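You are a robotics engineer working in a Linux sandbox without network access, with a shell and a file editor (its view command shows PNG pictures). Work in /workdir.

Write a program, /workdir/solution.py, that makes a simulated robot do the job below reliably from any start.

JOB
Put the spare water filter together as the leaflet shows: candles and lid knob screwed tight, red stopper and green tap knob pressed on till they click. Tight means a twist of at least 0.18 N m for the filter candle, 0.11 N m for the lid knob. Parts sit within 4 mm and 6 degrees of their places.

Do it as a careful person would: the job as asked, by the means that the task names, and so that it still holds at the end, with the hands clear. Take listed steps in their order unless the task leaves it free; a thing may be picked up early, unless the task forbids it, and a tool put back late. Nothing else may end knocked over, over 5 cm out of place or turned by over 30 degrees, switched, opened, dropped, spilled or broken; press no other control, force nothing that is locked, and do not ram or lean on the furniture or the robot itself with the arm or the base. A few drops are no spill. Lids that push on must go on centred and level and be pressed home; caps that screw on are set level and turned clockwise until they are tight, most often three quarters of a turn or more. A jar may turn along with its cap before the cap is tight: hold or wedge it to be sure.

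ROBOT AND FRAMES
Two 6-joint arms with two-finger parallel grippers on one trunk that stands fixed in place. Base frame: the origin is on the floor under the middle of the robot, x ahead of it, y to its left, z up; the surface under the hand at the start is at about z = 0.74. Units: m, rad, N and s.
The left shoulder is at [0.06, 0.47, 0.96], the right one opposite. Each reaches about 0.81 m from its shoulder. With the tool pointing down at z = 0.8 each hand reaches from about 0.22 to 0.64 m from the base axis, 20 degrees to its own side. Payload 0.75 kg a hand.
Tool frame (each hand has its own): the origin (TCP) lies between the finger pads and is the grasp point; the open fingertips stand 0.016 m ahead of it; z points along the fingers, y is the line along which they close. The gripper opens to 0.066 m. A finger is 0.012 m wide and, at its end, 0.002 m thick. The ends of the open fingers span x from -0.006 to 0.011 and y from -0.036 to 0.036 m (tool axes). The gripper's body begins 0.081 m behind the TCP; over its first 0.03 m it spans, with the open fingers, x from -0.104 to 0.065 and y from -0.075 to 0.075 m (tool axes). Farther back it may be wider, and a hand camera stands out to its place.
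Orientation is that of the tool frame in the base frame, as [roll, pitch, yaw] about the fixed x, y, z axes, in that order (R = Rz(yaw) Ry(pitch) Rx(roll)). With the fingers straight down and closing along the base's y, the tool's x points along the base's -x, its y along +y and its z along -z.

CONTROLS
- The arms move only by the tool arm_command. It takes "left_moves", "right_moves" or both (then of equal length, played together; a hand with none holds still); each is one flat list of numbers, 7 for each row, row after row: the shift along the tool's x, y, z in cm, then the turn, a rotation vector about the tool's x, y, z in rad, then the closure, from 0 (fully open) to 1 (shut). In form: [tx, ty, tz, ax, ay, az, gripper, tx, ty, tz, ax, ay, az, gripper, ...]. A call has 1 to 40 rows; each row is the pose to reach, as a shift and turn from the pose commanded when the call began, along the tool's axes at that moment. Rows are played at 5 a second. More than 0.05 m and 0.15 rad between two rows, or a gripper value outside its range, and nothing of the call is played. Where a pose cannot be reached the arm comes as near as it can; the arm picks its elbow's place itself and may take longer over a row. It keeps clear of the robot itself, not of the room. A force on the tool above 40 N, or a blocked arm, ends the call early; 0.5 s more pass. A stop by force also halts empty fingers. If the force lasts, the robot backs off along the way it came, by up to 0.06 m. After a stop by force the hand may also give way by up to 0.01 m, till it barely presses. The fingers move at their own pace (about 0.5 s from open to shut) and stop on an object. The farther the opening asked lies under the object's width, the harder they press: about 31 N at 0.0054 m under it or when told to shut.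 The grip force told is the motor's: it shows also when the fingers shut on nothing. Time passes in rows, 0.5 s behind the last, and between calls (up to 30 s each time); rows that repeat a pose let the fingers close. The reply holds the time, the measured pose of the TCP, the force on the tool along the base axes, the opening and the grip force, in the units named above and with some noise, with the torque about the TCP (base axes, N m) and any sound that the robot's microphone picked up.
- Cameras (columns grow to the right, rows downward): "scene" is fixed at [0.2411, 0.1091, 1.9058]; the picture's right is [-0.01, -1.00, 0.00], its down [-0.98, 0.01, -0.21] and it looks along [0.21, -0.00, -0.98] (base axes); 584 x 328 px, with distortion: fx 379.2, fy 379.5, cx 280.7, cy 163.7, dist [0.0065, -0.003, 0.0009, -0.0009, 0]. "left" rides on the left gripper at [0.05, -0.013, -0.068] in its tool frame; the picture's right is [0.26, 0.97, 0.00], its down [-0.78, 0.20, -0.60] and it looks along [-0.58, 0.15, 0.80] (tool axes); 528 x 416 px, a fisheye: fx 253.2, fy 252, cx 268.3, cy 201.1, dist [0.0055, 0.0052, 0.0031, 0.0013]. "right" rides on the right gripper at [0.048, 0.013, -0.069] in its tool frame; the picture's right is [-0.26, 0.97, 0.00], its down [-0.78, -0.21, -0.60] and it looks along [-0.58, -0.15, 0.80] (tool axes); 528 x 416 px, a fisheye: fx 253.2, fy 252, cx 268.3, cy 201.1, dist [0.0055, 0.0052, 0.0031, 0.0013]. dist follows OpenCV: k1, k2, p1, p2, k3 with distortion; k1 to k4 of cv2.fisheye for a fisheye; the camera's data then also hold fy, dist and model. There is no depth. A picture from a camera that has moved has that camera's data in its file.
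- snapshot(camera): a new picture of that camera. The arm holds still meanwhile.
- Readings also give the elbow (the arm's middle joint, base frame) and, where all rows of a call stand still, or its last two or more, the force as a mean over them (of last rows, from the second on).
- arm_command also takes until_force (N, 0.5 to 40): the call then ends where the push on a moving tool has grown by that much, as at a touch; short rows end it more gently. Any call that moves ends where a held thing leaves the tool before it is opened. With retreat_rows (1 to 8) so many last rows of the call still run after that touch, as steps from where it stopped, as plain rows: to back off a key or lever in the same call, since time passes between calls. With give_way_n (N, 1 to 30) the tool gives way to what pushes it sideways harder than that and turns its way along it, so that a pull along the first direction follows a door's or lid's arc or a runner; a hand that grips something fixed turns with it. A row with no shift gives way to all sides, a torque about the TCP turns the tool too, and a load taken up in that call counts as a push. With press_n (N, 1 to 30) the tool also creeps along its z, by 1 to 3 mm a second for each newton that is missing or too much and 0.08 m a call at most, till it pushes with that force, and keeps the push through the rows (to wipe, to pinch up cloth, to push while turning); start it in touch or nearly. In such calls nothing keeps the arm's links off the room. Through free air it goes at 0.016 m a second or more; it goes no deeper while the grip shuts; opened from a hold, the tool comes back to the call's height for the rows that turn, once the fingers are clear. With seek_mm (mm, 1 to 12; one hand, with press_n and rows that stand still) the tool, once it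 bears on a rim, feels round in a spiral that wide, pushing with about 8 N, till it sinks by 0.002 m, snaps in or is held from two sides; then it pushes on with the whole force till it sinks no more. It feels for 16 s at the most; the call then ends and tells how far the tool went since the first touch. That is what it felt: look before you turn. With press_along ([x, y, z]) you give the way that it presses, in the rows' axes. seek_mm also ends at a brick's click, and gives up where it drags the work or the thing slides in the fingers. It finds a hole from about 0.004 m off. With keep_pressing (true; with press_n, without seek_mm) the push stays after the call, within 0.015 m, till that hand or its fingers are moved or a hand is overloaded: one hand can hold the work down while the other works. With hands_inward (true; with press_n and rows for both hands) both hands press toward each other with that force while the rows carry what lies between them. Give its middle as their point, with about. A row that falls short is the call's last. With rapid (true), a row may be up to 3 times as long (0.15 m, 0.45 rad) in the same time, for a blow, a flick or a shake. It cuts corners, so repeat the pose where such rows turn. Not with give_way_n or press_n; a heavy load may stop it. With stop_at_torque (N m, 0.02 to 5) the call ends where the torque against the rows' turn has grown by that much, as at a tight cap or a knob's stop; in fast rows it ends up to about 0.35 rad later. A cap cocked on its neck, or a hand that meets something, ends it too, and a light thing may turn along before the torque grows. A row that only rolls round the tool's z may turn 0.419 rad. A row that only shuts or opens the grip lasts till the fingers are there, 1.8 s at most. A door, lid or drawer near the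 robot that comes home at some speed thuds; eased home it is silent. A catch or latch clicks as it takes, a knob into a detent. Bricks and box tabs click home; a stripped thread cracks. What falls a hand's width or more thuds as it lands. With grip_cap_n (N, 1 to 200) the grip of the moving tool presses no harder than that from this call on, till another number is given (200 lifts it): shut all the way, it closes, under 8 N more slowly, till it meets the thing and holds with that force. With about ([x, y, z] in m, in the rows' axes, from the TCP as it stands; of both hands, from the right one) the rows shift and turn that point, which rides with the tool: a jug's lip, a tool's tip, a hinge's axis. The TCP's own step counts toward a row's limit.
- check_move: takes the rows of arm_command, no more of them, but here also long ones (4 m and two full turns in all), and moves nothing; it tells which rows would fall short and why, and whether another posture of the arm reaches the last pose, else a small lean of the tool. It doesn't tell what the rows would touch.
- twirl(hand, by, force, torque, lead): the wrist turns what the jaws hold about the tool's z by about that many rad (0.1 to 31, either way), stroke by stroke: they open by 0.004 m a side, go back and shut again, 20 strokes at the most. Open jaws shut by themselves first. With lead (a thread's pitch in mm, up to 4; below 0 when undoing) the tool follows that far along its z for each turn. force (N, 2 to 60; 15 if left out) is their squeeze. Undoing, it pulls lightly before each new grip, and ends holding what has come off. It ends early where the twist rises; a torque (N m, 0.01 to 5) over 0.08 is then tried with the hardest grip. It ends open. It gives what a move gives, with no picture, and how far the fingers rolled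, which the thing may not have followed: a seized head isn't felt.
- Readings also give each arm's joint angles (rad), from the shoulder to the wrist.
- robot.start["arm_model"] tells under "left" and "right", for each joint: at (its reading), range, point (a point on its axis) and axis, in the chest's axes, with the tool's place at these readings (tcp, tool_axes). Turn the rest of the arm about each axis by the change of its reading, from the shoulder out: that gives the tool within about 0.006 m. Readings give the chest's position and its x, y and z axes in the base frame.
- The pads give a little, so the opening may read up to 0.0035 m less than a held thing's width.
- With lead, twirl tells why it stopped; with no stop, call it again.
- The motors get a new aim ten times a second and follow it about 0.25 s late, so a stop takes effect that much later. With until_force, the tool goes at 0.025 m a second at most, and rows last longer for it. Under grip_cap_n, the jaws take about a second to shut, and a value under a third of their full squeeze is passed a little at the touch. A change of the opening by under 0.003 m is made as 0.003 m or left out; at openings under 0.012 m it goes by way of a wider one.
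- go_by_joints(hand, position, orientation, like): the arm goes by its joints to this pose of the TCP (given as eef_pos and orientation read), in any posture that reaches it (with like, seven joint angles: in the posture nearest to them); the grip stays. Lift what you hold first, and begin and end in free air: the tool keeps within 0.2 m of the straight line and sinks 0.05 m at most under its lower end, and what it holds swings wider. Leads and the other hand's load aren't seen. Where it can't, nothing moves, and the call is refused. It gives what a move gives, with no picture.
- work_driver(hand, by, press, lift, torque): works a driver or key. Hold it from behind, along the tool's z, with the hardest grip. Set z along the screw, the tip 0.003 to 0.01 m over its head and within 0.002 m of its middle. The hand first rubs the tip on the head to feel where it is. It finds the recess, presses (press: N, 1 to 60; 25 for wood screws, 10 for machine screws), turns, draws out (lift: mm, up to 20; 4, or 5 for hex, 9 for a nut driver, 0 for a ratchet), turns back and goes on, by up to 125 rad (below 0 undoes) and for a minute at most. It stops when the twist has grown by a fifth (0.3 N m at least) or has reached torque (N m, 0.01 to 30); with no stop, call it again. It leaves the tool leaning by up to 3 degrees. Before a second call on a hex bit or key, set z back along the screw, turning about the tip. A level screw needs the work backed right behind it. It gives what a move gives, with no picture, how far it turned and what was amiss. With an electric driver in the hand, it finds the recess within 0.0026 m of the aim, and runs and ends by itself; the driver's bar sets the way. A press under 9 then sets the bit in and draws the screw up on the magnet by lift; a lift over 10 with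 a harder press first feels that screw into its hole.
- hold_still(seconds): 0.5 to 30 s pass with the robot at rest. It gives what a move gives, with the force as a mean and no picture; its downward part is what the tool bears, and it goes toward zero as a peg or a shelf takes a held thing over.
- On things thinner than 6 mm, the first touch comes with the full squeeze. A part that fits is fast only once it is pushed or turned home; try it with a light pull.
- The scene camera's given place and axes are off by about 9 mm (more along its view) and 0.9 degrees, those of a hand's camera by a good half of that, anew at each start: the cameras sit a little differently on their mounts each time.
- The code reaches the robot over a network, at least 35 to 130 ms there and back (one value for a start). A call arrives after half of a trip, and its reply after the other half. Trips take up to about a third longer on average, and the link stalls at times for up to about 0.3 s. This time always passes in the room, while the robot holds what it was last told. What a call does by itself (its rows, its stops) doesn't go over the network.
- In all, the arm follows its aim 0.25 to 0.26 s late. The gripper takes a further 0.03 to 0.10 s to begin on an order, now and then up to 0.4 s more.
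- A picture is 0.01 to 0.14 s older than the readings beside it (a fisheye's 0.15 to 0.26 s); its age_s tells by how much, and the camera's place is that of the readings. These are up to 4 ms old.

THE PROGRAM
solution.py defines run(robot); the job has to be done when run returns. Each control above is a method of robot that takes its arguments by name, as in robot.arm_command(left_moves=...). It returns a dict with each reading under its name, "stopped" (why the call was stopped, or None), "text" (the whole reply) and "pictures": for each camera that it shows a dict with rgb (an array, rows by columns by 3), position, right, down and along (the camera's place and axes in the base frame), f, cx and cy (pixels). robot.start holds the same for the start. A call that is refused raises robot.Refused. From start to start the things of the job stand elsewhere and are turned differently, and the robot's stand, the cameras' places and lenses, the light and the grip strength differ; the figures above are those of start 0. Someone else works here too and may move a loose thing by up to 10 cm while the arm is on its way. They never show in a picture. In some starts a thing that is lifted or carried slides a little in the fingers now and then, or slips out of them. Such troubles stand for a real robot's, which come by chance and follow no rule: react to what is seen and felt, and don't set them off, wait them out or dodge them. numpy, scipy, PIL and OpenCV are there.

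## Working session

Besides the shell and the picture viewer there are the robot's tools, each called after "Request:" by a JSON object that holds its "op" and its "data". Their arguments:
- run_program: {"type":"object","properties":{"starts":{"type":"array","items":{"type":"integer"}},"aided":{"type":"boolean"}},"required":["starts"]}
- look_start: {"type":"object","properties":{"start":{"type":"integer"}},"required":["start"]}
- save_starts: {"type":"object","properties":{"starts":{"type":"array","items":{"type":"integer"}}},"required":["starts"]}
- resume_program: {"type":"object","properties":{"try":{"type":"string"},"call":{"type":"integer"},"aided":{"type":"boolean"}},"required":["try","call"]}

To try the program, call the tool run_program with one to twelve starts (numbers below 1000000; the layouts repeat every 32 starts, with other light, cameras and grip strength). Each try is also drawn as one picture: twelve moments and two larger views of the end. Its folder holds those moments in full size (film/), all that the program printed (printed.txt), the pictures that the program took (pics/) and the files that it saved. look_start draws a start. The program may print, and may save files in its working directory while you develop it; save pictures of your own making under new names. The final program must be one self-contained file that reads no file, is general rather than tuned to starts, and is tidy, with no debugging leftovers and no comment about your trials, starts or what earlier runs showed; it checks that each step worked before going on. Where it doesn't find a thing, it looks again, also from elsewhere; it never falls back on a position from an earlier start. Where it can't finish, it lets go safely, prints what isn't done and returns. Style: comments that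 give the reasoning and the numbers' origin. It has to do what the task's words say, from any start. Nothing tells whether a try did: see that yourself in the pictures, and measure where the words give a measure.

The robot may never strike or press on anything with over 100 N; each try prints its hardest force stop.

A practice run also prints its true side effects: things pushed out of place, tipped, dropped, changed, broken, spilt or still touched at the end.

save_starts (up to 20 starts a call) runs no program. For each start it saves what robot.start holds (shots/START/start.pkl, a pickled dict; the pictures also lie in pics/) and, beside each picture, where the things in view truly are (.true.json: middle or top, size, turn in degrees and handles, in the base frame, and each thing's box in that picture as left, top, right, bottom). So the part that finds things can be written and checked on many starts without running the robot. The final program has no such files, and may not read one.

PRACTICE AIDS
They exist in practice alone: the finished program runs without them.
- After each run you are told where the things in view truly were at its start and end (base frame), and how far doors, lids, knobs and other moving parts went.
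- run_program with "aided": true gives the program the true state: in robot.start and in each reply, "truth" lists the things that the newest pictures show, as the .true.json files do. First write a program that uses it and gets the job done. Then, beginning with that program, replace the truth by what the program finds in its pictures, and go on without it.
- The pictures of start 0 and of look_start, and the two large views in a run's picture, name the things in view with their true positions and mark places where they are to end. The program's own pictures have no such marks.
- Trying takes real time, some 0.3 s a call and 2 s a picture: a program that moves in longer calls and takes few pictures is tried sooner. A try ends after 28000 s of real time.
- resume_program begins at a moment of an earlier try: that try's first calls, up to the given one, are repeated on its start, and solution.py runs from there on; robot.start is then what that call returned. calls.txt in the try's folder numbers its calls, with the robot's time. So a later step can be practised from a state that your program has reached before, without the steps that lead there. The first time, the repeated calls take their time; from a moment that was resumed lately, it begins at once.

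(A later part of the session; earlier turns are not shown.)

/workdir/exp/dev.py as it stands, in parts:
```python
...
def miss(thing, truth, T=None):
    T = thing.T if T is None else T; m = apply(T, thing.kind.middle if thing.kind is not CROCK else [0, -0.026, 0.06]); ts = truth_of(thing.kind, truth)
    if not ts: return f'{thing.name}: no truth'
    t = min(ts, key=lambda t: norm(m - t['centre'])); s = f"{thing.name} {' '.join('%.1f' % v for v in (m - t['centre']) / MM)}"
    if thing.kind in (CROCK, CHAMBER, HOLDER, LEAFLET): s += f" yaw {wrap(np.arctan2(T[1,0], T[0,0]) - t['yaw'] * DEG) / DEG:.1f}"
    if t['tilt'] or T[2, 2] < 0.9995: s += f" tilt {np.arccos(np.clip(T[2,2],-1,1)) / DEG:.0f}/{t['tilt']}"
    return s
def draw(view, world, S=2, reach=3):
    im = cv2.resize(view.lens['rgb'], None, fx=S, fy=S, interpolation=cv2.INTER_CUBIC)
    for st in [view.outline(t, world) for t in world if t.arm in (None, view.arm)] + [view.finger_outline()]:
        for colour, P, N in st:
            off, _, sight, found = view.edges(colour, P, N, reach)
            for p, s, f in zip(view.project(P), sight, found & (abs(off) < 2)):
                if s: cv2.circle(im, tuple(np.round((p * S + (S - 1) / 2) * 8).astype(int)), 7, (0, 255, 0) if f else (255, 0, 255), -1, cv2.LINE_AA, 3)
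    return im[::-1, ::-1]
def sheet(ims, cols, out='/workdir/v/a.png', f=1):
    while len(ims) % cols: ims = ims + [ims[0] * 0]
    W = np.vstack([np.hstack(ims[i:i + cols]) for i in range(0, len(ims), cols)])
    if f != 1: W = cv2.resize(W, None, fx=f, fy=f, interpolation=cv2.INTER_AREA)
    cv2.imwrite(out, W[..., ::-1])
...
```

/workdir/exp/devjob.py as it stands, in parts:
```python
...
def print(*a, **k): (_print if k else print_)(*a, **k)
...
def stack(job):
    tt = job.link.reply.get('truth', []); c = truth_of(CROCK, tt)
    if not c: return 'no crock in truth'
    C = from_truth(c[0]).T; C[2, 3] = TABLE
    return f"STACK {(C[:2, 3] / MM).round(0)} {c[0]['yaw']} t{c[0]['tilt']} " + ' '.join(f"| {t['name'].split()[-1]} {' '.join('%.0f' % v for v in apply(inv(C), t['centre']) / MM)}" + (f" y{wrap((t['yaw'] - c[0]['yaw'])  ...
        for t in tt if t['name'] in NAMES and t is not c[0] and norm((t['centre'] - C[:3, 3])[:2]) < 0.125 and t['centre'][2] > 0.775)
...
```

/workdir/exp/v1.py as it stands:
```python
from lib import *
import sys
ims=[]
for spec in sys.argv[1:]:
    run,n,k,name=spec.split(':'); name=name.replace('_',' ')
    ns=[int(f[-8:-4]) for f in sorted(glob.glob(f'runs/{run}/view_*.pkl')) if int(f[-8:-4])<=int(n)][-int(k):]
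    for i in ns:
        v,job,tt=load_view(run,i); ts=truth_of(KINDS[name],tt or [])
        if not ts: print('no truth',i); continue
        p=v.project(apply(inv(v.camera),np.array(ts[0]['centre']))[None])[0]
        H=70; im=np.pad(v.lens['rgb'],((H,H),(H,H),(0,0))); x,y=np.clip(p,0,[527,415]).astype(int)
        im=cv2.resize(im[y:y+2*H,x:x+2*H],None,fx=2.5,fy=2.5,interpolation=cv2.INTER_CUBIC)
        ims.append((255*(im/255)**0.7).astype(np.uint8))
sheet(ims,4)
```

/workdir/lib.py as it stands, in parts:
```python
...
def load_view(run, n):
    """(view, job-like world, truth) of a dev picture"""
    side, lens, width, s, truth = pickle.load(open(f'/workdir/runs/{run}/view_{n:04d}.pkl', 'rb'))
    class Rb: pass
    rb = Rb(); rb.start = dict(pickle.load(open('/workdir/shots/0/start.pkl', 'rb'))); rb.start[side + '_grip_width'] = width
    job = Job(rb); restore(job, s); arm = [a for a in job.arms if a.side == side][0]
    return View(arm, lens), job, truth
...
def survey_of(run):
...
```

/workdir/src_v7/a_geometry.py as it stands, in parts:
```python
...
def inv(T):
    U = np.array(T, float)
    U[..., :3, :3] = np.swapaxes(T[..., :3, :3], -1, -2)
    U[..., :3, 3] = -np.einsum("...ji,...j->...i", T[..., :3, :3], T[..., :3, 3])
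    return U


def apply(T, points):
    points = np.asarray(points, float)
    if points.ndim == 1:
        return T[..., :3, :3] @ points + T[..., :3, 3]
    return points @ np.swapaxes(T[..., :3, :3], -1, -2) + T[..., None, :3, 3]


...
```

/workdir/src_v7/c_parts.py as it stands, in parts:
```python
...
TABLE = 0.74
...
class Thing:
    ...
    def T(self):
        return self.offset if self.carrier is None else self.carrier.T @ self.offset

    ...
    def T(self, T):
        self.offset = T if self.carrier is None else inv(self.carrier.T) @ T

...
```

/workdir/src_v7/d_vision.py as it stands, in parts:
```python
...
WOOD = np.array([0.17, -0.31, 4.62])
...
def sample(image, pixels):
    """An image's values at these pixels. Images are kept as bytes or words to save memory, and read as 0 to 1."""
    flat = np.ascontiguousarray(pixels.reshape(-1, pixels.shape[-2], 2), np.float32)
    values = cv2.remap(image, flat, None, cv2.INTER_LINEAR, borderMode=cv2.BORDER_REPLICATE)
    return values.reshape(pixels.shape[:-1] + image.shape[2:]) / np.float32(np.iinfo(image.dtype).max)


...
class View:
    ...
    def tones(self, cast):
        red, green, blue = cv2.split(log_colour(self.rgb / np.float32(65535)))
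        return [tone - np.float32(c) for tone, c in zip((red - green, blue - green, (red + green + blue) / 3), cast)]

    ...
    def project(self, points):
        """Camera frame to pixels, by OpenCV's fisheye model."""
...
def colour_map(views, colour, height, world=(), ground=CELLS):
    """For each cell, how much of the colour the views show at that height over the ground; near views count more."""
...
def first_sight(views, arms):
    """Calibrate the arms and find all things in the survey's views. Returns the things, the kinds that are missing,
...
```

```bash
cd /workdir; for s in 128 129 130 131 132 133 134 135 136 137 138 139; do echo "== $s"; grep -E 'MISHAP|FAILED|MOVED|DONE|DEVSLIP|slide accepted|find_again|Trouble|Error' runs/032_start$s/log.txt | cut -c1-170; done
```

```text
== 128
[0] DEVSLIP plan lid knob
[206]    MOVED lid knob [0.611 0.365 0.869] [0.652 0.276 0.751] hands [0.16 0.94]
[208] DEVSLIP lid knob [0.609  0.3697 0.88  ]
[208] MISHAP dev slip; trying again
[235]  find_again lid knob -1.4 0.8 -0.3
[992] MISHAP the candle lies awkwardly in the hand; trying again
[1632] DONE
== 129
[0] DEVSLIP plan upper chamber
[152]    MOVED filter crock [ 0.328 -0.088  0.8  ] [ 0.386 -0.166  0.8  ] hands [0.74 0.34]
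[174] MISHAP the crock is not where it was; trying again
[199]  find_again crock 24.5 -24.5 -0.2 yaw 86.0
[201]   slide accepted tap knob -0.6 0.3 -0.2 tilt 26/26
[549]    MOVED upper chamber [ 0.61  -0.161  0.932] [ 0.626 -0.152  0.787] hands [0.81 0.2 ]
[551] DEVSLIP upper chamber [ 0.5329 -0.1849  0.9686]
[551] MISHAP dev slip; trying again
[578]  find_again upper chamber -0.6 0.6 0.4 yaw 150.9
[701]   slide accepted stopper 0.6 -2.4 -0.7 tilt 98/98
[732]   slide accepted stopper -0.1 -0.4 1.0 tilt 95/96
[775]   slide accepted stopper 0.2 0.2 -0.5 tilt 1/1
[828]   slide accepted stopper -1.3 0.5 -0.7
[1454]   slide accepted lid -0.8 -0.6 0.2 tilt 1/1
[1708] DONE
== 130
[0] DEVSLIP plan lid knob
[121]    MOVED lid knob [0.389 0.202 0.882] [0.469 0.314 0.751] hands [0.19 0.91]
[123] DEVSLIP lid knob [0.3898 0.2015 0.8899]
[123] MISHAP dev slip; trying again
[149]  find_again lid knob 1.6 1.7 -0.4
[832]   slide accepted candle -1.2 -0.1 -0.6
[1422] DONE
== 131
[0] DEVSLIP plan tap knob
[169]   slide accepted lid knob 2.2 -0.9 2.2
[278]    MOVED tap knob [ 0.334 -0.196  0.89 ] [ 0.319 -0.197  0.752] hands [0.78 0.15]
[280] DEVSLIP tap knob [ 0.3378 -0.1922  0.8989]
[280] MISHAP dev slip; trying again
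[305]  find_again tap knob 0.7 -0.2 -0.3 tilt 90/90
[334] FAILED Traceback (most recent call last):
    raise Trouble(f"no way was found to take the {thing.name} where it has to go")
<run_path>.Trouble: no way was found to take the tap knob where it has to go
== 132
[0] DEVSLIP plan stopper
[328]   slide accepted cartridge 2.4 0.3 0.9
[560]    MOVED blanking stopper [ 0.471 -0.44   0.864] [ 0.361 -0.331  0.75 ] hands [0.91 0.19]
[561]    MOVED blanking stopper [ 0.361 -0.331  0.75 ] [ 0.372 -0.331  0.749] hands [0.91 0.19]
[562] DEVSLIP stopper [ 0.4671 -0.434   0.8797]
[562] MISHAP dev slip; trying again
[590]  find_again stopper -1.5 -0.6 0.6 tilt 97/98
[705]   slide accepted stopper -0.2 0.4 -3.2
[891] MISHAP the candle lies awkwardly in the hand; trying again
[1565] DONE
== 133
[0] DEVSLIP plan candle
[117] FAILED Traceback (most recent call last):
    raise Trouble(f"the {kind.name} is not to be found")
<run_path>.Trouble: the tap knob is not to be found
== 134
[0] DEVSLIP plan upper chamber
[387]    MOVED upper chamber [ 0.433 -0.197  0.949] [ 0.448 -0.246  0.824] hands [0.82 0.18]
[388]    MOVED upper chamber [ 0.448 -0.246  0.824] [ 0.435 -0.24   0.821] hands [0.81 0.18]
[389] DEVSLIP upper chamber [ 0.3708 -0.2285  0.9914]
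[389] MISHAP dev slip; trying again
[466]  find_again upper chamber 11.5 14.8 -5.6 yaw -60.6 tilt 90/52
[473] MISHAP the upper chamber is not where it was; trying again
[559]  find_again upper chamber 9.6 14.0 -5.5 yaw -50.1 tilt 90/52
[567] FAILED Traceback (most recent call last):
    raise Trouble(f"no way was found to take the {thing.name} where it has to go")
<run_path>.Trouble: no way was found to take the upper chamber where it has to go
== 135
[0] DEVSLIP plan seal
[569]   slide accepted stopper 1.7 0.4 -3.6 tilt 91/91
[667]   slide accepted stopper -2.0 0.6 0.3 tilt 1/1
[724]    MOVED candle seal [ 0.528 -0.356  0.919] [ 0.605 -0.448  0.745] hands [1.07 0.22]
[726] DEVSLIP seal [ 0.5367 -0.3683  0.9377]
[726] MISHAP dev slip; trying again
[750]  find_again seal 0.3 -0.6 0.0
[1538] DONE
== 136
[0] DEVSLIP plan lid
[403]   slide accepted collar -0.4 2.1 -0.4 tilt 2/3
[486]   slide accepted upper chamber 0.2 0.5 2.2 yaw -0.4 tilt 1/1
[1287]    MOVED filter lid [0.339 0.038 1.015] [0.329 0.129 0.761] hands [0.51 0.29]
[1289] DEVSLIP lid [0.3352 0.0332 1.0352]
[1289] MISHAP dev slip; trying again
[1399]  find_again lid 1.4 3.9 1.1 tilt 0/155
[1418] MISHAP the lid is not where it was; trying again
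[1520]  find_again lid 1.8 4.9 0.9 tilt 0/155
[1574] MISHAP the fingers did not close on the lid; trying again
[1678]  find_again lid 3.0 -6.7 0.9 tilt 0/155
[1760] MISHAP the hand met something on its way to the lid; trying again
[1860]  find_again lid -1.0 -0.1 1.2 tilt 0/155
[1875] MISHAP the lid is not where it was; trying again
[1973]  find_again lid -2.4 1.3 1.3 tilt 0/155
[1989] MISHAP the lid is not where it was; trying again
[2094]  find_again lid -2.8 1.8 1.2 tilt 0/155
[2113] MISHAP the lid is not where it was; trying again
[2215]  find_again lid -2.6 1.7 1.2 tilt 0/155
[2233] MISHAP the lid is not where it was; trying again
[2233] FAILED Traceback (most recent call last):
    raise Trouble("it went wrong too often")
<run_path>.Trouble: it went wrong too often
== 137
[0] DEVSLIP plan tap knob
[194]    MOVED tap knob [ 0.402 -0.411  0.885] [-0.044 -0.684  0.034] hands [1.62 1.01]
[195]    MOVED tap knob [-0.044 -0.684  0.034] [-0.422 -0.94   0.011] hands [1.93 1.32]
[196] DEVSLIP tap knob [ 0.4037 -0.4083  0.8932]
[196] MISHAP dev slip; trying again
[260] FAILED Traceback (most recent call last):
    self.find_again(thing)
  File "solution.py", line 1765, in find_again
    raise Trouble(f"the {thing.name} is not to be found")
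<run_path>.Trouble: the tap knob is not to be found
== 138
[0] DEVSLIP plan seal
[485] MISHAP the hand met something on its way to the stopper; trying again
[512]  find_again stopper 0.4 -1.9 0.6 tilt 97/97
[538]   slide accepted stopper -0.1 -0.8 2.0 tilt 90/100
[749]    MOVED candle seal [ 0.47  -0.188  0.955] [ 0.473 -0.211  0.745] hands [0.82 0.23]
[751] DEVSLIP seal [ 0.4678 -0.197   0.9733]
[751] MISHAP dev slip; trying again
[783]  find_again seal -1.6 -0.8 0.0
[1013] MISHAP the hand met something on its way to the candle; trying again
[1044]  find_again candle -0.6 -1.7 0.3 tilt 92/92
[1073] MISHAP the candle lies awkwardly in the hand; trying again
[1123] MISHAP the candle lies awkwardly in the hand; trying again
[1896] DONE
== 139
[0] DEVSLIP plan tap knob
[199]    MOVED tap knob [ 0.324 -0.501  0.883] [ 0.326 -0.495  0.75 ] hands [1.06 0.14]
[201] DEVSLIP tap knob [ 0.3251 -0.5017  0.8908]
[201] MISHAP dev slip; trying again
[224]  find_again tap knob -0.3 0.2 -0.5
[401]   slide accepted collar -2.0 1.7 0.4 tilt 1/1
[478]   slide accepted upper chamber -1.1 1.9 0.3 yaw 1.1 tilt 1/2
[619]   slide accepted stopper -0.4 1.9 -0.8 tilt 1/1
[680]    MOVED candle seal [ 0.649 -0.522  0.777] [ 0.571 -0.544  0.745] hands [1.15 0.16]
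[680] MISHAP the right arm was stopped: stopped in row 6 (right hand): the held thing left the tool; the commanded pose is now the measured one; trying again
[708]  find_again seal 0.2 0.9 0.0 tilt 0/180
[800]   slide accepted seal 0.3 1.9 -0.7 tilt 1/4
[893]   slide accepted candle -0.5 2.4 -0.9 tilt 89/87
[1100]   slide accepted candle -0.6 0.3 -1.0 tilt 0/1
[1501] DONE
```

```bash
cd /workdir && for d in runs/028_* runs/029_* runs/031_* runs/032_*; do n=$(grep -cE 'MISHAP.*(left the tool|slipped out)' $d/log.txt); c=$(tail -1 $d/log.txt | cut -c1-20); echo "$d slips=$n $c"; grep -E -B3 'MISHAP.*(left the tool|slipped out)' $d/log.txt | grep -E 'MOVED|MISHAP' | cut -c1-130; done 2>/dev/null | grep -v 'slips=0' | head -80
```

```text
runs/029_start102 slips=1 [1467] DONE
[893]    MOVED filter candle [ 0.314 -0.4    0.815] [ 0.378 -0.373  0.758] hands [0.94 0.2 ]
[893] MISHAP the right arm was stopped: stopped in row 7 (right hand): the held thing left the tool; the commanded pose is now the
runs/029_start118 slips=2 [1848] DONE
[1587] MISHAP the left arm was stopped: stopped in row 5 (left hand): the held thing left the tool; the commanded pose is now the 
[1632]    MOVED filter lid [0.369 0.332 0.962] [0.401 0.196 0.762] hands [0.24 0.79]
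[1632] MISHAP the left arm was stopped: stopped in row 11 (left hand): the held thing left the tool; the commanded pose is now the
runs/029_start97 slips=1 
[797]    MOVED candle seal [ 0.335 -0.045  0.87 ] [0.597 0.113 0.758] hands [0.62 0.41]
[797] MISHAP the right arm was stopped: stopped in row 11 (right hand): the held thing left the tool; the commanded pose is now th
runs/031_start106 slips=1 [1405] DONE
[743] MISHAP the seal slipped out of the fingers; trying again
runs/031_start109 slips=1 
[479]    MOVED mineral cartridge [0.469 0.316 0.802] [0.57  0.344 0.762] hands [0.19 0.96]
[479]    MOVED filter collar [0.544 0.169 0.75 ] [0.548 0.153 0.75 ] hands [0.25 0.79]
[479] MISHAP the left arm was stopped: stopped in row 6 (left hand): the held thing left the tool; the commanded pose is now the m
runs/031_start116 slips=1 
[1266] MISHAP the cartridge slipped out of the fingers; trying again
runs/031_start120 slips=2 [1686] DONE
[944]    MOVED filter candle [ 0.495 -0.398  0.784] [ 0.558 -0.437  0.757] hands [1.04 0.15]
[944] MISHAP the right arm was stopped: stopped in row 6 (right hand): the held thing left the tool; the commanded pose is now the
[1176] MISHAP the right arm was stopped: stopped in row 6 (right hand): the held thing left the tool; the commanded pose is now th
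runs/032_start139 slips=1 [1501] DONE
[680]    MOVED candle seal [ 0.649 -0.522  0.777] [ 0.571 -0.544  0.745] hands [1.15 0.16]
[680] MISHAP the right arm was stopped: stopped in row 6 (right hand): the held thing left the tool; the commanded pose is now the
```

```bash
cd /workdir && cat runs/032_start133/log.txt | head -40 | cut -c1-200; python3 exp/v1.py 032_start133:117:30:tap_knob
```

```text
[0] DEVSLIP plan candle
[0] STEP find the parts
[117] FAILED Traceback (most recent call last):
  File "solution.py", line 2542, in whole
    log('STEP', name); job.persist(step); log(stack(job)); checkpoint(job, k)
                       ~~~~~~~~~~~^^^^^^
  File "solution.py", line 2299, in persist
    return step()
  File "solution.py", line 1718, in survey
    raise Trouble(f"the {kind.name} is not to be found")
<run_path>.Trouble: the tap knob is not to be found
```

View /workdir/v/a.png

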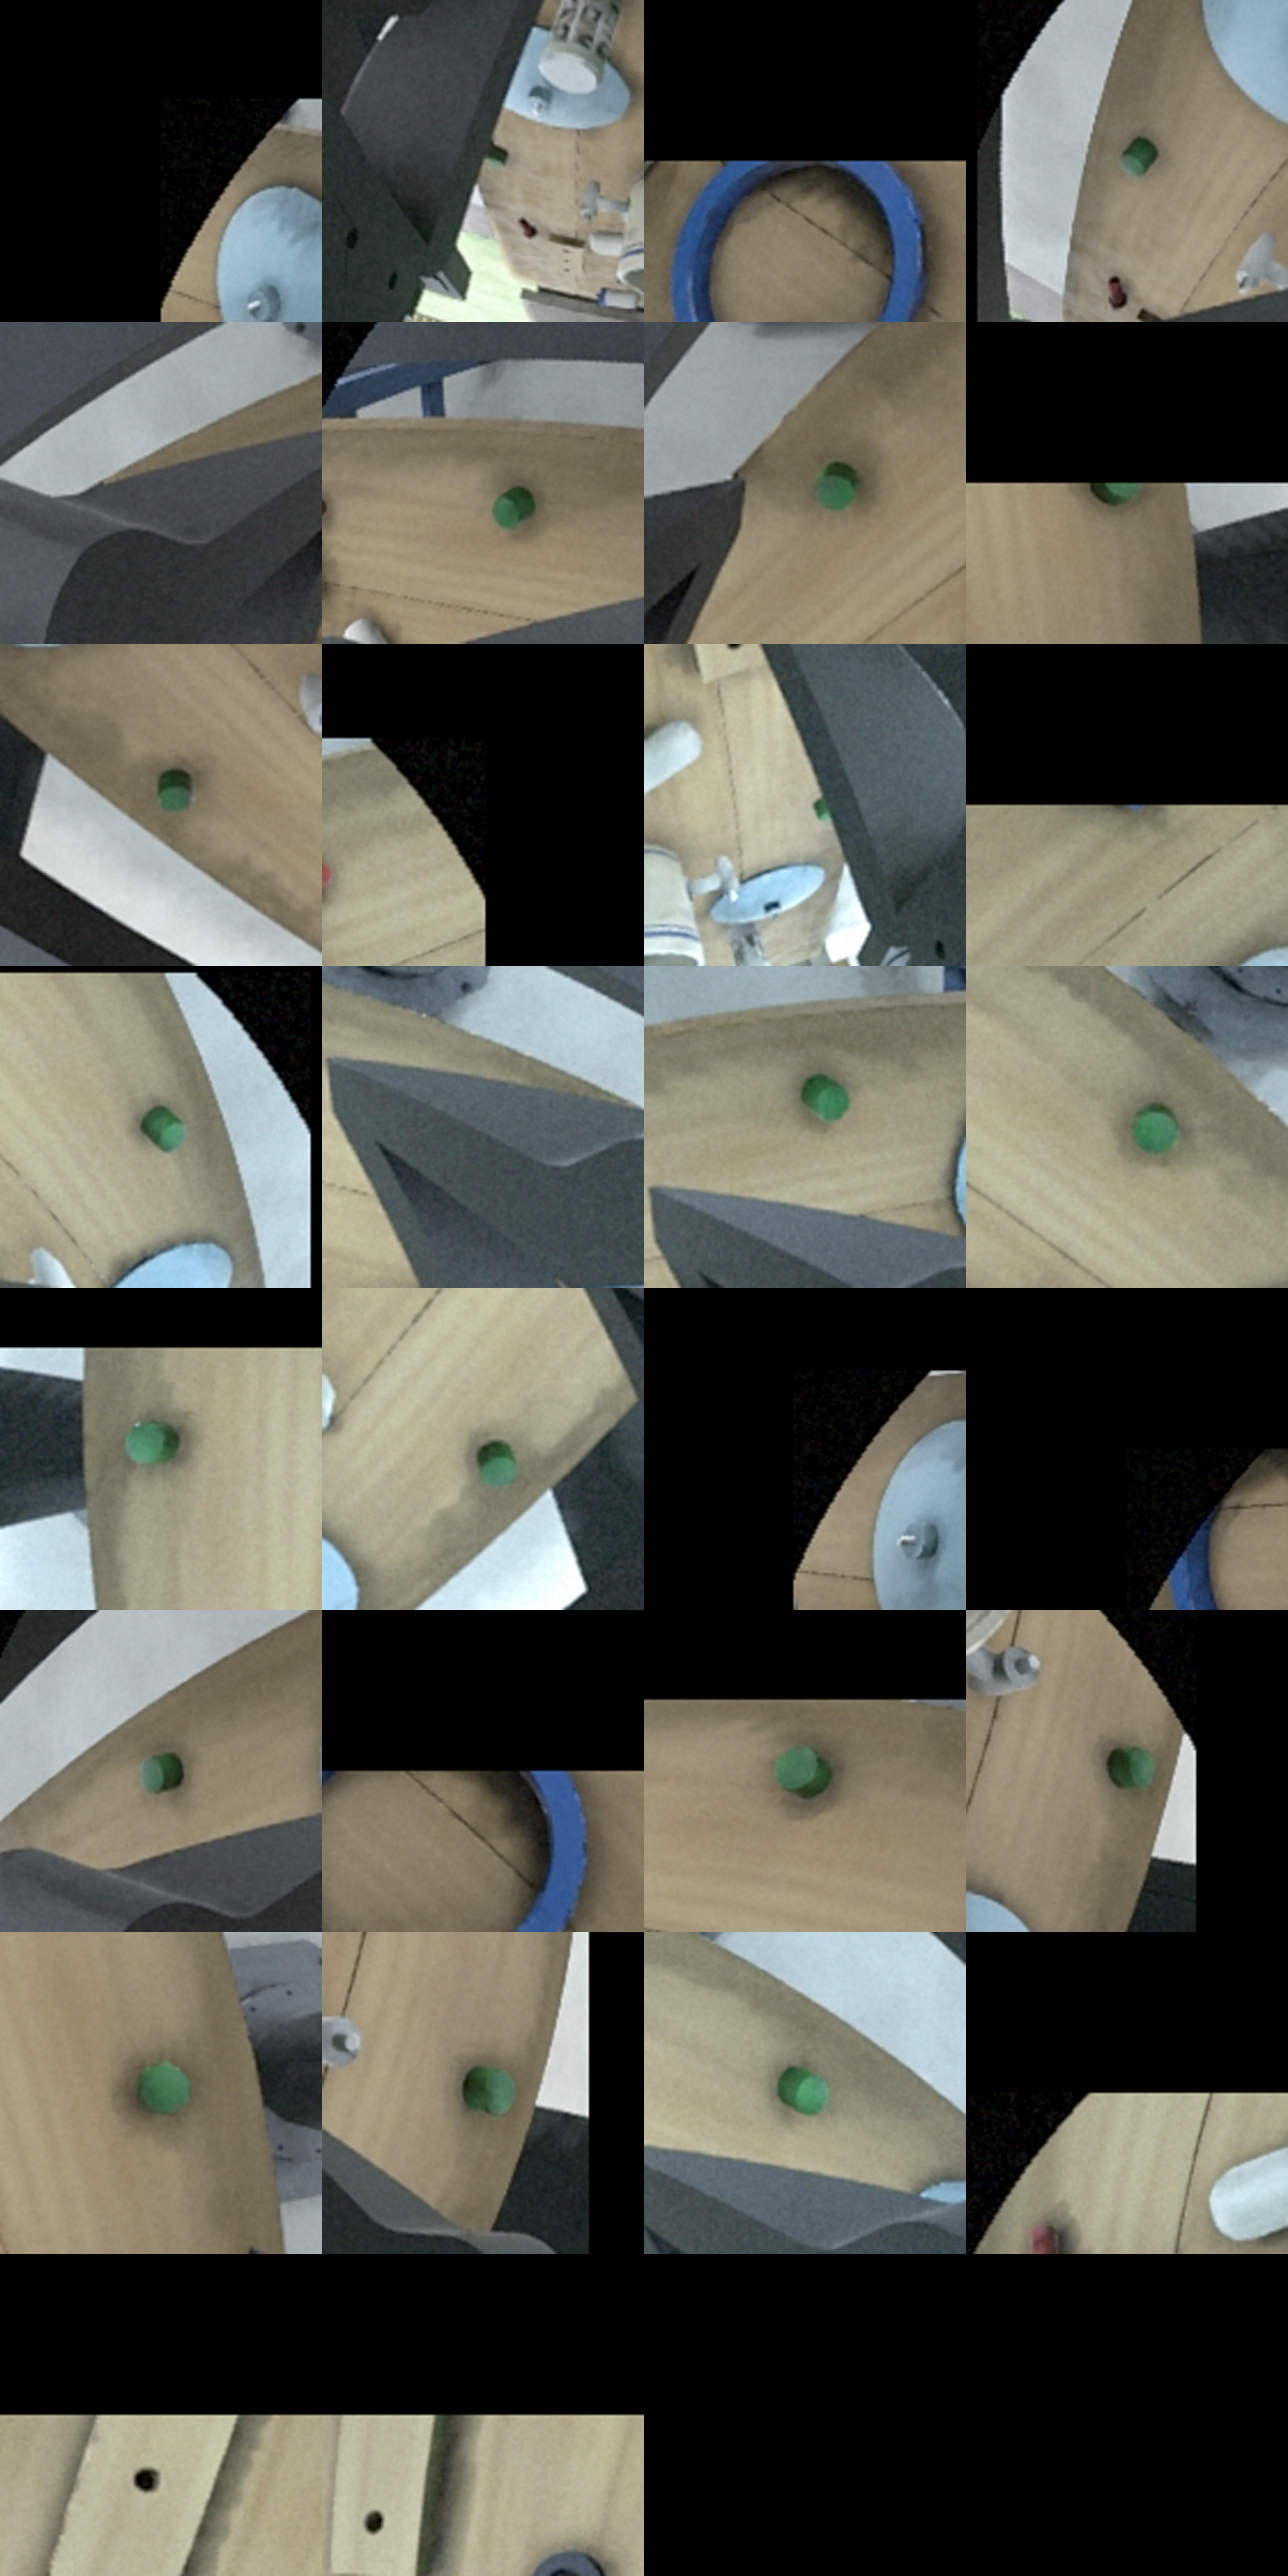

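```bash
cd /workdir && cat > /tmp/t.py <<'EOF'
from lib import *
job,views,tt=survey_of('032_start133')
for v in views:
    u,vv,l=v.tones(np.zeros(3)); wood=(u-vv>0.35)&(l>3.8)&(u>0.05)&(u<0.35)
    print(v.arm.side,v.cast.round(2),wood.sum())
world,missing,table=first_sight(views,job.arms)
print([k.name for k in missing]); [print(miss(t,tt)) for t in world]
a=colour_map(views,'wood',0); b=colour_map(views,'green',0.01,world)
im=np.hstack([a,np.minimum(table*10,1),b]); cv2.imwrite('v/a.png',cv2.resize((255*im[::-1,::-1]).astype(np.uint8),None,fx=1.3,fy=1.3))
sheet([v.lens['rgb'][::-1,::-1] for v in views[::3]],3,'/workdir/v/b.png',0.8)
EOF
python3 /tmp/t.py
```

```text
left [-0.04  0.02  0.03] 52263
left [-0.04  0.02  0.01] 63575
left [-0.04  0.02 -0.04] 81806
left [-0.04  0.02 -0.13] 53512
left [-0.04  0.03 -0.07] 45727
left [-0.05  0.03 -0.1 ] 47247
left [-0.04  0.03 -0.1 ] 53646
left [-0.04  0.03 -0.05] 55576
left [-0.04  0.04 -0.16] 59004
right [0. 0. 0.] 2178
right [0. 0. 0.] 3536
right [0. 0. 0.] 1768
right [0. 0. 0.] 1252
right [0. 0. 0.] 218
right [0. 0. 0.] 752
right [0. 0. 0.] 482
right [0. 0. 0.] 258
right [0. 0. 0.] 94
['tap knob', 'stopper', 'seal', 'seal', 'holder']
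collar 2.1 -5.8 0.0
lid 1.9 -3.4 -0.5
upper chamber 97.8 435.9 0.6 yaw -119.0
crock 0.9 -5.7 -0.2 yaw -0.1
leaflet: no truth
candle 250.5 495.9 0.3 tilt 91/92
candle 264.1 520.1 0.3 tilt 92/92
cartridge 3.0 -4.1 0.0
lid knob 4.2 -5.2 -0.2
```

View /workdir/v/a.png

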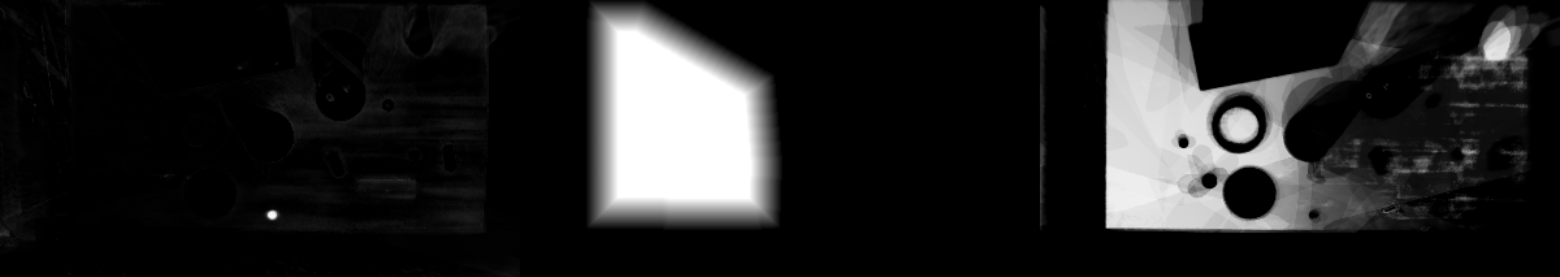

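View /workdir/v/b.png

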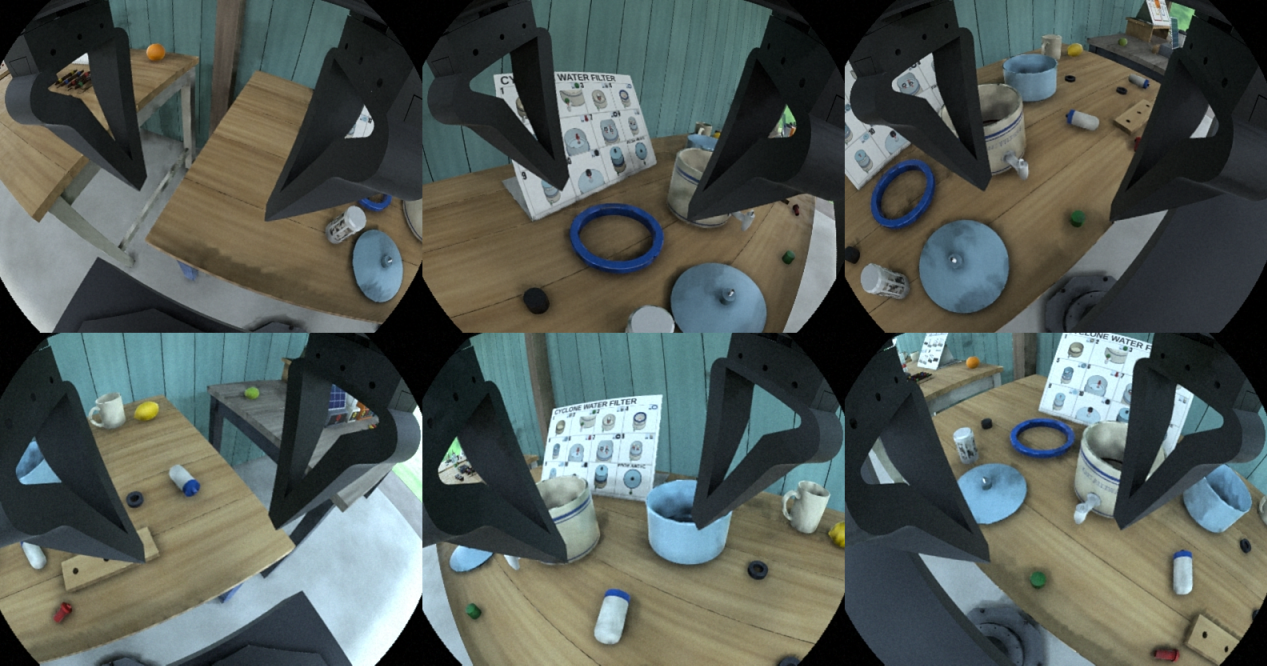

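```bash
cd /workdir && cat > /tmp/t.py <<'EOF'
from lib import *
R=[]
G=np.stack(np.meshgrid(np.arange(.32,.62,.004),np.arange(-.5,.5,.004),[TABLE]),-1).reshape(-1,3)
for run in sorted(glob.glob('runs/02[289]_*')+glob.glob('runs/03*')):
    run=run[5:]; fs=sorted(glob.glob(f'runs/{run}/view_*.pkl'))
    if len(fs)<18: continue
    out=[]
    for k in (0,9):
        v,job,tt=load_view(run,int(fs[k][-8:-4])); T=np.stack(v.tones(np.zeros(3)),-1)
        px=v.project(apply(inv(v.camera),G)); ok=sample(v.usable,px)>.99; p=px[ok].astype(int); m0=np.median(T[p[:,1],p[:,0]],0); m=m0
        for _ in range(3):
            w=(abs(T-m)<[.12,.14,.8]).all(-1); m=np.median(T[w],0)
        R.append(m); out.append(f'{ok.sum():5d} {w.sum():6d} {(m0-m).round(2)} {(m-WOOD).round(2)} old {(v.cast-m+WOOD).round(2)}')
    print(run,' | '.join(out))
R=np.array(R); print(R.mean(0),R.std(0),R.min(0),R.max(0))
EOF
python3 /tmp/t.py | awk 'NR%3==0 || /133/ || /^\[/'
```

```text
022_start3  4106  73036 [-0.    0.02 -0.03] [ 0.01 -0.02 -0.08] old [ 0. -0. -0.] |  4026  70717 [-0.    0.    0.01] [-0.01 -0.01 -0.02] old [ 0. -0.  0.]
028_start108  3977  69778 [0.01 0.   0.  ] [-0.01  0.    0.02] old [ 0. -0.  0.] |  4025  72317 [-0.    0.01 -0.03] [-0.01 -0.01  0.07] old [ 0. -0.  0.]
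028_start115  3848  76969 [0.   0.   0.03] [ 0.01 -0.02 -0.15] old [ 0. -0.  0.] |  3969  58445 [-0.    0.01  0.04] [ 0.04 -0.01  0.05] old [ 0. -0.  0.]
028_start125  3943  62005 [-0.    0.    0.02] [-0.01  0.01 -0.05] old [ 0. -0.  0.] |  3935  62890 [-0.01  0.01  0.06] [-0.01  0.02  0.2 ] old [ 0. -0.  0.]
029_start100  3993  68480 [-0.    0.01  0.  ] [ 0.02 -0.04 -0.01] old [ 0. -0. -0.] |  3955  66129 [0.   0.   0.03] [-0.01  0.01  0.13] old [ 0. -0.  0.]
029_start103  4028  50666 [-0.01  0.01  0.  ] [-0.    0.02  0.16] old [ 0. -0.  0.] |  3921  48347 [ 0.   -0.    0.01] [-0.02  0.02  0.1 ] old [ 0. -0.  0.]
029_start118  3951  64633 [-0.01  0.01  0.02] [ 0.03 -0.01  0.06] old [ 0. -0. -0.] |  4023  52343 [ 0.   -0.    0.02] [-0.01  0.01  0.13] old [ 0. -0.  0.]
029_start99  4090  71693 [0.   0.01 0.  ] [-0.   -0.02  0.08] old [ 0. -0. -0.] |  3893  68636 [-0.    0.    0.01] [-0.01 -0.02 -0.05] old [ 0. -0.  0.]
030_start107  3969  58211 [ 0.01 -0.01 -0.01] [ 0.02 -0.01  0.  ] old [ 0. -0.  0.] |  4052  63622 [-0.01  0.01  0.04] [ 0.04 -0.02  0.06] old [ 0. -0.  0.]
030_start112  3926  74378 [ 0.   -0.    0.04] [ 0.   -0.02 -0.03] old [ 0. -0. -0.] |  4006  64550 [ 0.   -0.    0.01] [-0.02  0.01  0.07] old [ 0. -0.  0.]
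031_start106  3976  57341 [ 0.   -0.01 -0.02] [-0.02  0.04  0.05] old [ 0.   -0.   -0.01] |  3930  63382 [-0.    0.   -0.01] [ 0.02 -0.03  0.17] old [ 0. -0.  0.]
031_start110  3944  63423 [-0.    0.01  0.01] [-0.    0.03  0.01] old [ 0. -0. -0.] |  3968  58661 [ 0.   -0.   -0.04] [ 0.01 -0.   -0.  ] old [ 0. -0.  0.]
031_start116  3959  60760 [-0.01  0.01  0.01] [-0.01  0.    0.01] old [ 0. -0. -0.] |  4120  54565 [-0.01  0.01  0.  ] [ 0.02 -0.    0.07] old [ 0. -0.  0.]
031_start120  4121  64320 [-0.01  0.02  0.05] [-0.01 -0.01  0.06] old [ 0. -0. -0.] |  3901  45460 [-0.    0.    0.01] [-0.    0.01  0.19] old [ 0. -0.  0.]
032_start128  4102  53891 [-0.01  0.01  0.  ] [-0.04  0.02  0.07] old [ 0. -0. -0.] |  3984  41081 [ 0.01 -0.   -0.01] [-0.01 -0.    0.04] old [ 0. -0. -0.]
032_start131  3876  71191 [-0.    0.01 -0.04] [ 0.04 -0.05  0.05] old [-0.    0.   -0.01] |  3951  68135 [-0.    0.    0.01] [ 0.04 -0.05  0.02] old [-0. -0. -0.]
032_start133  4013  60309 [-0.01  0.01  0.02] [-0.04  0.03  0.03] old [ 0. -0. -0.] |  3944  55934 [ 0. -0.  0.] [-0.13  0.07  0.22] old [ 0.13 -0.07 -0.22]
032_start134  4020  75139 [0.   0.01 0.05] [ 0.09 -0.06  0.08] old [-0.    0.   -0.01] |  3857  61738 [-0.02  0.03  0.03] [ 0.01 -0.04 -0.27] old [ 0.   -0.    0.01]
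032_start137  3943  76493 [ 0.01 -0.    0.01] [ 0.03 -0.03 -0.12] old [ 0. -0.  0.] |  3918  68591 [0.   0.   0.13] [ 0.02 -0.02 -0.01] old [ 0. -0.  0.]
[ 0.1735 -0.3167  4.6517] [0.0276 0.0238 0.0844] [ 0.0416 -0.3705  4.3489] [ 0.2622 -0.2381  4.8412]
```

```bash
cd /workdir && for s in 128 132 138; do echo == $s; grep -B9 -A4 'awkwardly' runs/032_start$s/log.txt | cut -c1-190; done; grep -B6 'met something' runs/032_start138/log.txt | cut -c1-190
```

```text
== 128
[957] STEP screw the first candle in
[957]  next_move candle right lean 42 cost 8.2 from [ 0.428 -0.394] -> holder [ 0.423 -0.294  0.748]
[967]   saw holder 1.1 -0.9 0.6 yaw 0.4 score 0.97 n 96 moved 3.5/2.0
[973]   saw candle 2.3 -2.7 -0.7 tilt 92/92 score 0.71 n 120 moved 1.1/0.6
[979]  lower -2.1 F 1
[987]  lower 0.5 F 2
[989]  close candle w 31.2 relax moved [0.2 0.2 0.1] close moved [ 0.2 -0.1 -0. ] F -1
[989]  grasp candle width 31.2 tool miss [1.2 0.  0.6]
[992]   saw held candle 2.3 -1.8 -1.2 tilt 96/92 score 0.66 n 133 moved 0.6/4.0
[992] MISHAP the candle lies awkwardly in the hand; trying again
[996]   saw held candle 1.8 -1.5 -1.2 tilt 97/92 score 0.65 n 133 moved 0.5/1.3
[1006]   saw held candle 3.0 -0.7 -1.0 tilt 93/88 score 0.66 n 132 moved 0.4/1.4
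[1011]  lower 3.2 F 4 held candle 3.3 -1.1 -1.4 tilt 91/88 | 
[1014]  let_go candle 3.8 -2.0 0.4 tilt 92/92 
== 132
[862] CHECKPOINT 9 t=1226 real=1336 in calls=1133 cpu=79 mem=407
[862] STEP screw the first candle in
[862]  next_move candle right lean 41 cost 8.2 from [ 0.388 -0.511] -> holder [ 0.316 -0.4    0.747]
[871]   saw holder -0.6 0.7 -0.5 yaw -0.8 score 0.94 n 80 moved 1.1/0.5
[878]   saw candle -1.8 -0.2 0.1 tilt 92/92 score 0.70 n 127 moved 2.1/1.0
[886]  lower 0.2 F 1
[888]  close candle w 31.5 relax moved [0. 0. 0.] close moved [ 0.5  0.1 -0. ] F 0
[888]  grasp candle width 31.5 tool miss [0.3 0.4 0.2]
[891]   saw held candle -2.4 -1.0 -1.0 tilt 95/92 score 0.68 n 131 moved 0.6/4.0
[891] MISHAP the candle lies awkwardly in the hand; trying again
[895]   saw held candle -2.6 -0.8 -0.9 tilt 98/92 score 0.67 n 130 moved 0.5/2.1
[901]   saw held candle -2.1 -0.2 -1.0 tilt 93/88 score 0.72 n 130 moved 0.4/1.4
[909]  lower 0.3 F 6 held candle -2.0 -0.7 -2.3 tilt 91/92 | 
[912]  let_go candle -1.9 -0.6 0.4 tilt 92/92 
== 138
[1044]   saw candle -0.8 -1.0 -1.2 tilt 96/92 score 0.83 n 212 moved 1.7/4.7
[1044]  find_again candle -0.6 -1.7 0.3 tilt 92/92
[1044]  next_move candle right lean 42 cost 8.2 from [ 0.448 -0.256] -> holder [ 0.376 -0.352  0.748]
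[1053]   saw holder -0.1 -1.6 0.9 yaw 0.3 score 0.94 n 96 moved 0.4/0.2
[1060]   saw candle -1.3 -0.8 -0.5 tilt 92/92 score 0.80 n 121 moved 1.4/0.6
[1068]  lower -0.2 F 11
[1070]  close candle w 31.6 relax moved [-0.4  0.4  0.4] close moved [0. 0. 0.] F 3
[1070]  grasp candle width 31.6 tool miss [-1.7  2.9  0.2]
[1073]   saw held candle -2.5 -0.3 -1.4 tilt 96/93 score 0.72 n 127 moved 0.6/4.3
[1073] MISHAP the candle lies awkwardly in the hand; trying again
[1077]   saw held candle -2.4 0.1 -1.8 tilt 98/93 score 0.71 n 128 moved 0.5/1.9
[1083]   saw held candle -2.1 -0.1 -1.3 tilt 94/88 score 0.64 n 126 moved 0.7/2.2
[1089]  lower 2.0 F 4 held candle -1.9 -0.3 -1.9 tilt 92/90 | 
[1092]  let_go candle -2.9 0.5 0.4 tilt 92/92 
[1092]  next_move candle right lean 41 cost 8.2 from [ 0.458 -0.225] -> holder [ 0.375 -0.352  0.748]
[1102]   saw holder -0.1 -1.9 1.1 yaw 0.2 score 0.95 n 96 moved 0.4/0.1
[1109]   saw candle -2.2 -0.2 -0.6 tilt 92/92 score 0.74 n 121 moved 1.4/0.3
[1118]  lower 0.1 F 1
[1120]  close candle w 31.6 relax moved [-0.1 -0.1 -0.1] close moved [-0.4 -0.1  0.3] F -0
[1120]  grasp candle width 31.6 tool miss [-0.3 -0.5  0.3]
[1123]   saw held candle -2.4 -0.5 -1.5 tilt 95/93 score 0.68 n 127 moved 0.7/3.4
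[1123] MISHAP the candle lies awkwardly in the hand; trying again
[1127]   saw held candle -2.1 -0.4 -1.8 tilt 98/93 score 0.64 n 126 moved 0.8/2.2
[1132]   saw held candle -1.8 -0.7 -1.8 tilt 94/89 score 0.69 n 126 moved 0.8/2.3
[1138]  lower 2.3 F 5 held candle -1.7 -0.7 -1.4 tilt 92/90 | 
[1141]  let_go candle -1.8 -0.6 0.4 tilt 92/92 
[477] CHECKPOINT 6 t=640 real=774 in calls=610 cpu=53 mem=354
[477] STEP press the stopper in
[477]  next_move stopper right pinch lean 17 cost 15.6 from [ 0.315 -0.368] -> None [ 0.46  -0.388  0.752]
[482]   saw stopper 0.3 -1.6 1.5 tilt 97/97 score 0.65 n 53 moved 1.3/0.4
[485]    >> arm_command {'until_force': 15} stopped in row 1 (right hand): 
[485]  lower 8.1 F 4
[485] MISHAP the hand met something on its way to the stopper; trying again
--
[982] STEP screw the first candle in
[982]  next_move candle right lean 42 cost 8.3 from [ 0.452 -0.254] -> holder [ 0.376 -0.351  0.748]
[990]   saw holder 0.2 -1.6 1.0 yaw 0.5 score 0.94 n 96 moved 0.9/0.3
[997]   saw candle -1.2 -0.8 -0.5 tilt 92/92 score 0.73 n 121 moved 4.3/0.2
[1004]  lower 2.8 F 9
[1013]  lower 3.1 F 8
[1013] MISHAP the hand met something on its way to the candle; trying again
```

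```bash
cd /workdir && for r in 029 031 032; do echo == $r; for f in runs/${r}_*/log.txt; do grep -A8 'next_move candle.*holder' $f | grep -E 'next_move|saw held' | head -2 | sed -E 's/.*(lean [0-9]+).*/\1/; s/.*(tilt [0-9\/]+).*moved (.*)/\1 \2/' | tr '\n' ' '; echo -n '; '; done; echo; done; grep -h 'let_go candle.*holder' runs/03[12]_*/log.txt | cut -c1-120 | head -20
```

```text
== 029
lean 46 tilt 90/91 1.1/0.8 ; lean 32 tilt 90/91 1.7/1.1 ; lean 32 tilt 90/91 1.8/0.7 ; lean 46 tilt 92/93 0.9/0.9 ; ; lean 42 tilt 92/91 1.6/1.8 ; lean 42 tilt 91/92 0.9/1.2 ; ; lean 46 tilt 90/91 1.1/1.5 ; lean 42 tilt 90/91 1.3/0.7 ; 
== 031
lean 42 tilt 90/91 1.6/0.5 ; lean 46 tilt 92/92 1.9/0.8 ; ; lean 47 tilt 92/92 1.4/1.2 ; lean 47 tilt 91/90 1.1/1.0 ; lean 42 tilt 92/92 0.8/1.6 ; ; lean 46 tilt 91/91 1.4/1.6 ; ; lean 32 tilt 91/91 1.8/0.5 ; lean 42 tilt 92/91 1.7/1.5 ; lean 46 tilt 92/92 1.0/1.6 ; 
== 032
lean 42 tilt 96/92 0.6/4.0 ; lean 46 tilt 92/92 0.8/1.3 ; lean 46 tilt 90/91 1.3/1.3 ; ; lean 41 tilt 95/92 0.6/4.0 ; ; ; lean 42 tilt 93/92 0.7/2.0 ; lean 42 tilt 91/92 0.8/0.6 ; ; lean 42 lean 42 ; lean 46 tilt 93/92 1.3/2.1 ; 
[884]  let_go candle -0.5 -1.5 1.9 candle in holder: -61.7 1.1 48.0 tilt 0 yaw -92/-116
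[1064]  let_go candle -1.2 -3.1 1.9 candle in holder: -62.2 0.8 48.0 tilt 0 yaw -72/-115
[959]  let_go candle 0.8 1.2 0.9 candle in holder: -62.0 0.0 48.0 tilt 0 yaw 126/-90
[1121]  let_go candle -2.2 0.0 1.6 candle in holder: 61.0 0.9 48.0 tilt 0 yaw -76/-89
[781]  let_go candle -0.1 -0.2 1.5 candle in holder: 63.0 0.0 48.0 tilt 0 yaw -53/-90
[937]  let_go candle -1.6 -0.2 1.2 candle in holder: -62.0 0.9 48.0 tilt 0 yaw -50/-91
[1003]  let_go candle 1.0 -2.3 1.5 candle in holder: 61.0 0.0 48.0 tilt 0 yaw -82/-90
[1181]  let_go candle 2.3 -1.2 1.7 candle in holder: 62.0 0.2 48.0 tilt 0 yaw -46/-92
[962]  let_go candle -2.9 -1.0 0.6 candle in holder: 62.0 0.0 48.0 tilt 0 yaw 154/-90
[1184]  let_go candle -0.8 -1.1 0.7 candle in holder: 2.0 1.0 48.0 tilt 0 yaw -6/-91
[846]  let_go candle 0.8 -4.2 1.2 candle in holder: 61.0 1.1 48.0 tilt 0 yaw -80/-91
[1019]  let_go candle -1.2 -3.9 1.8 candle in holder: -63.0 -0.2 48.0 tilt 0 yaw -68/-92
[1046]  let_go candle -2.0 0.4 1.0 candle in holder: 62.0 0.1 48.0 tilt 0 yaw 164/-91
[1243]  let_go candle -0.3 -1.4 1.0 candle in holder: 61.0 1.1 48.0 tilt 0 yaw 161/-92
[853]  let_go candle -1.4 -2.0 0.8 candle in holder: 61.0 0.1 48.0 tilt 0 yaw -34/-91
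[1046]  let_go candle -0.5 -0.9 0.6 candle in holder: 1.1 -0.9 48.0 tilt 0 yaw -6/-93
[929]  let_go candle -1.3 -1.1 0.8 candle in holder: 62.0 -0.1 48.0 tilt 0 yaw -47/-89
[1134]  let_go candle 0.5 -1.2 0.5 candle in holder: 2.0 0.0 48.0 tilt 0 yaw -65/-90
[1059]  let_go candle 2.4 -2.9 1.4 candle in holder: 61.1 0.2 48.0 tilt 0 yaw -78/-93
[1244]  let_go candle 4.3 -0.9 1.7 candle in holder: 62.2 -0.7 48.0 tilt 0 yaw -85/-94
```

```bash
cd /workdir && cat > /tmp/t.py <<'EOF'
from lib import *
ims=[]
for run,n in (('032_start128',992),('032_start132',891),('032_start138',1073),('032_start138',997)):
    v,job,tt=load_view(run,n)
    im=draw(v,job.world,2)
    ims.append((255*(im[100:700,200:900]/255)**0.7).astype(np.uint8))
sheet(ims,2)
EOF
python3 /tmp/t.py
```

```text
(no output)
```

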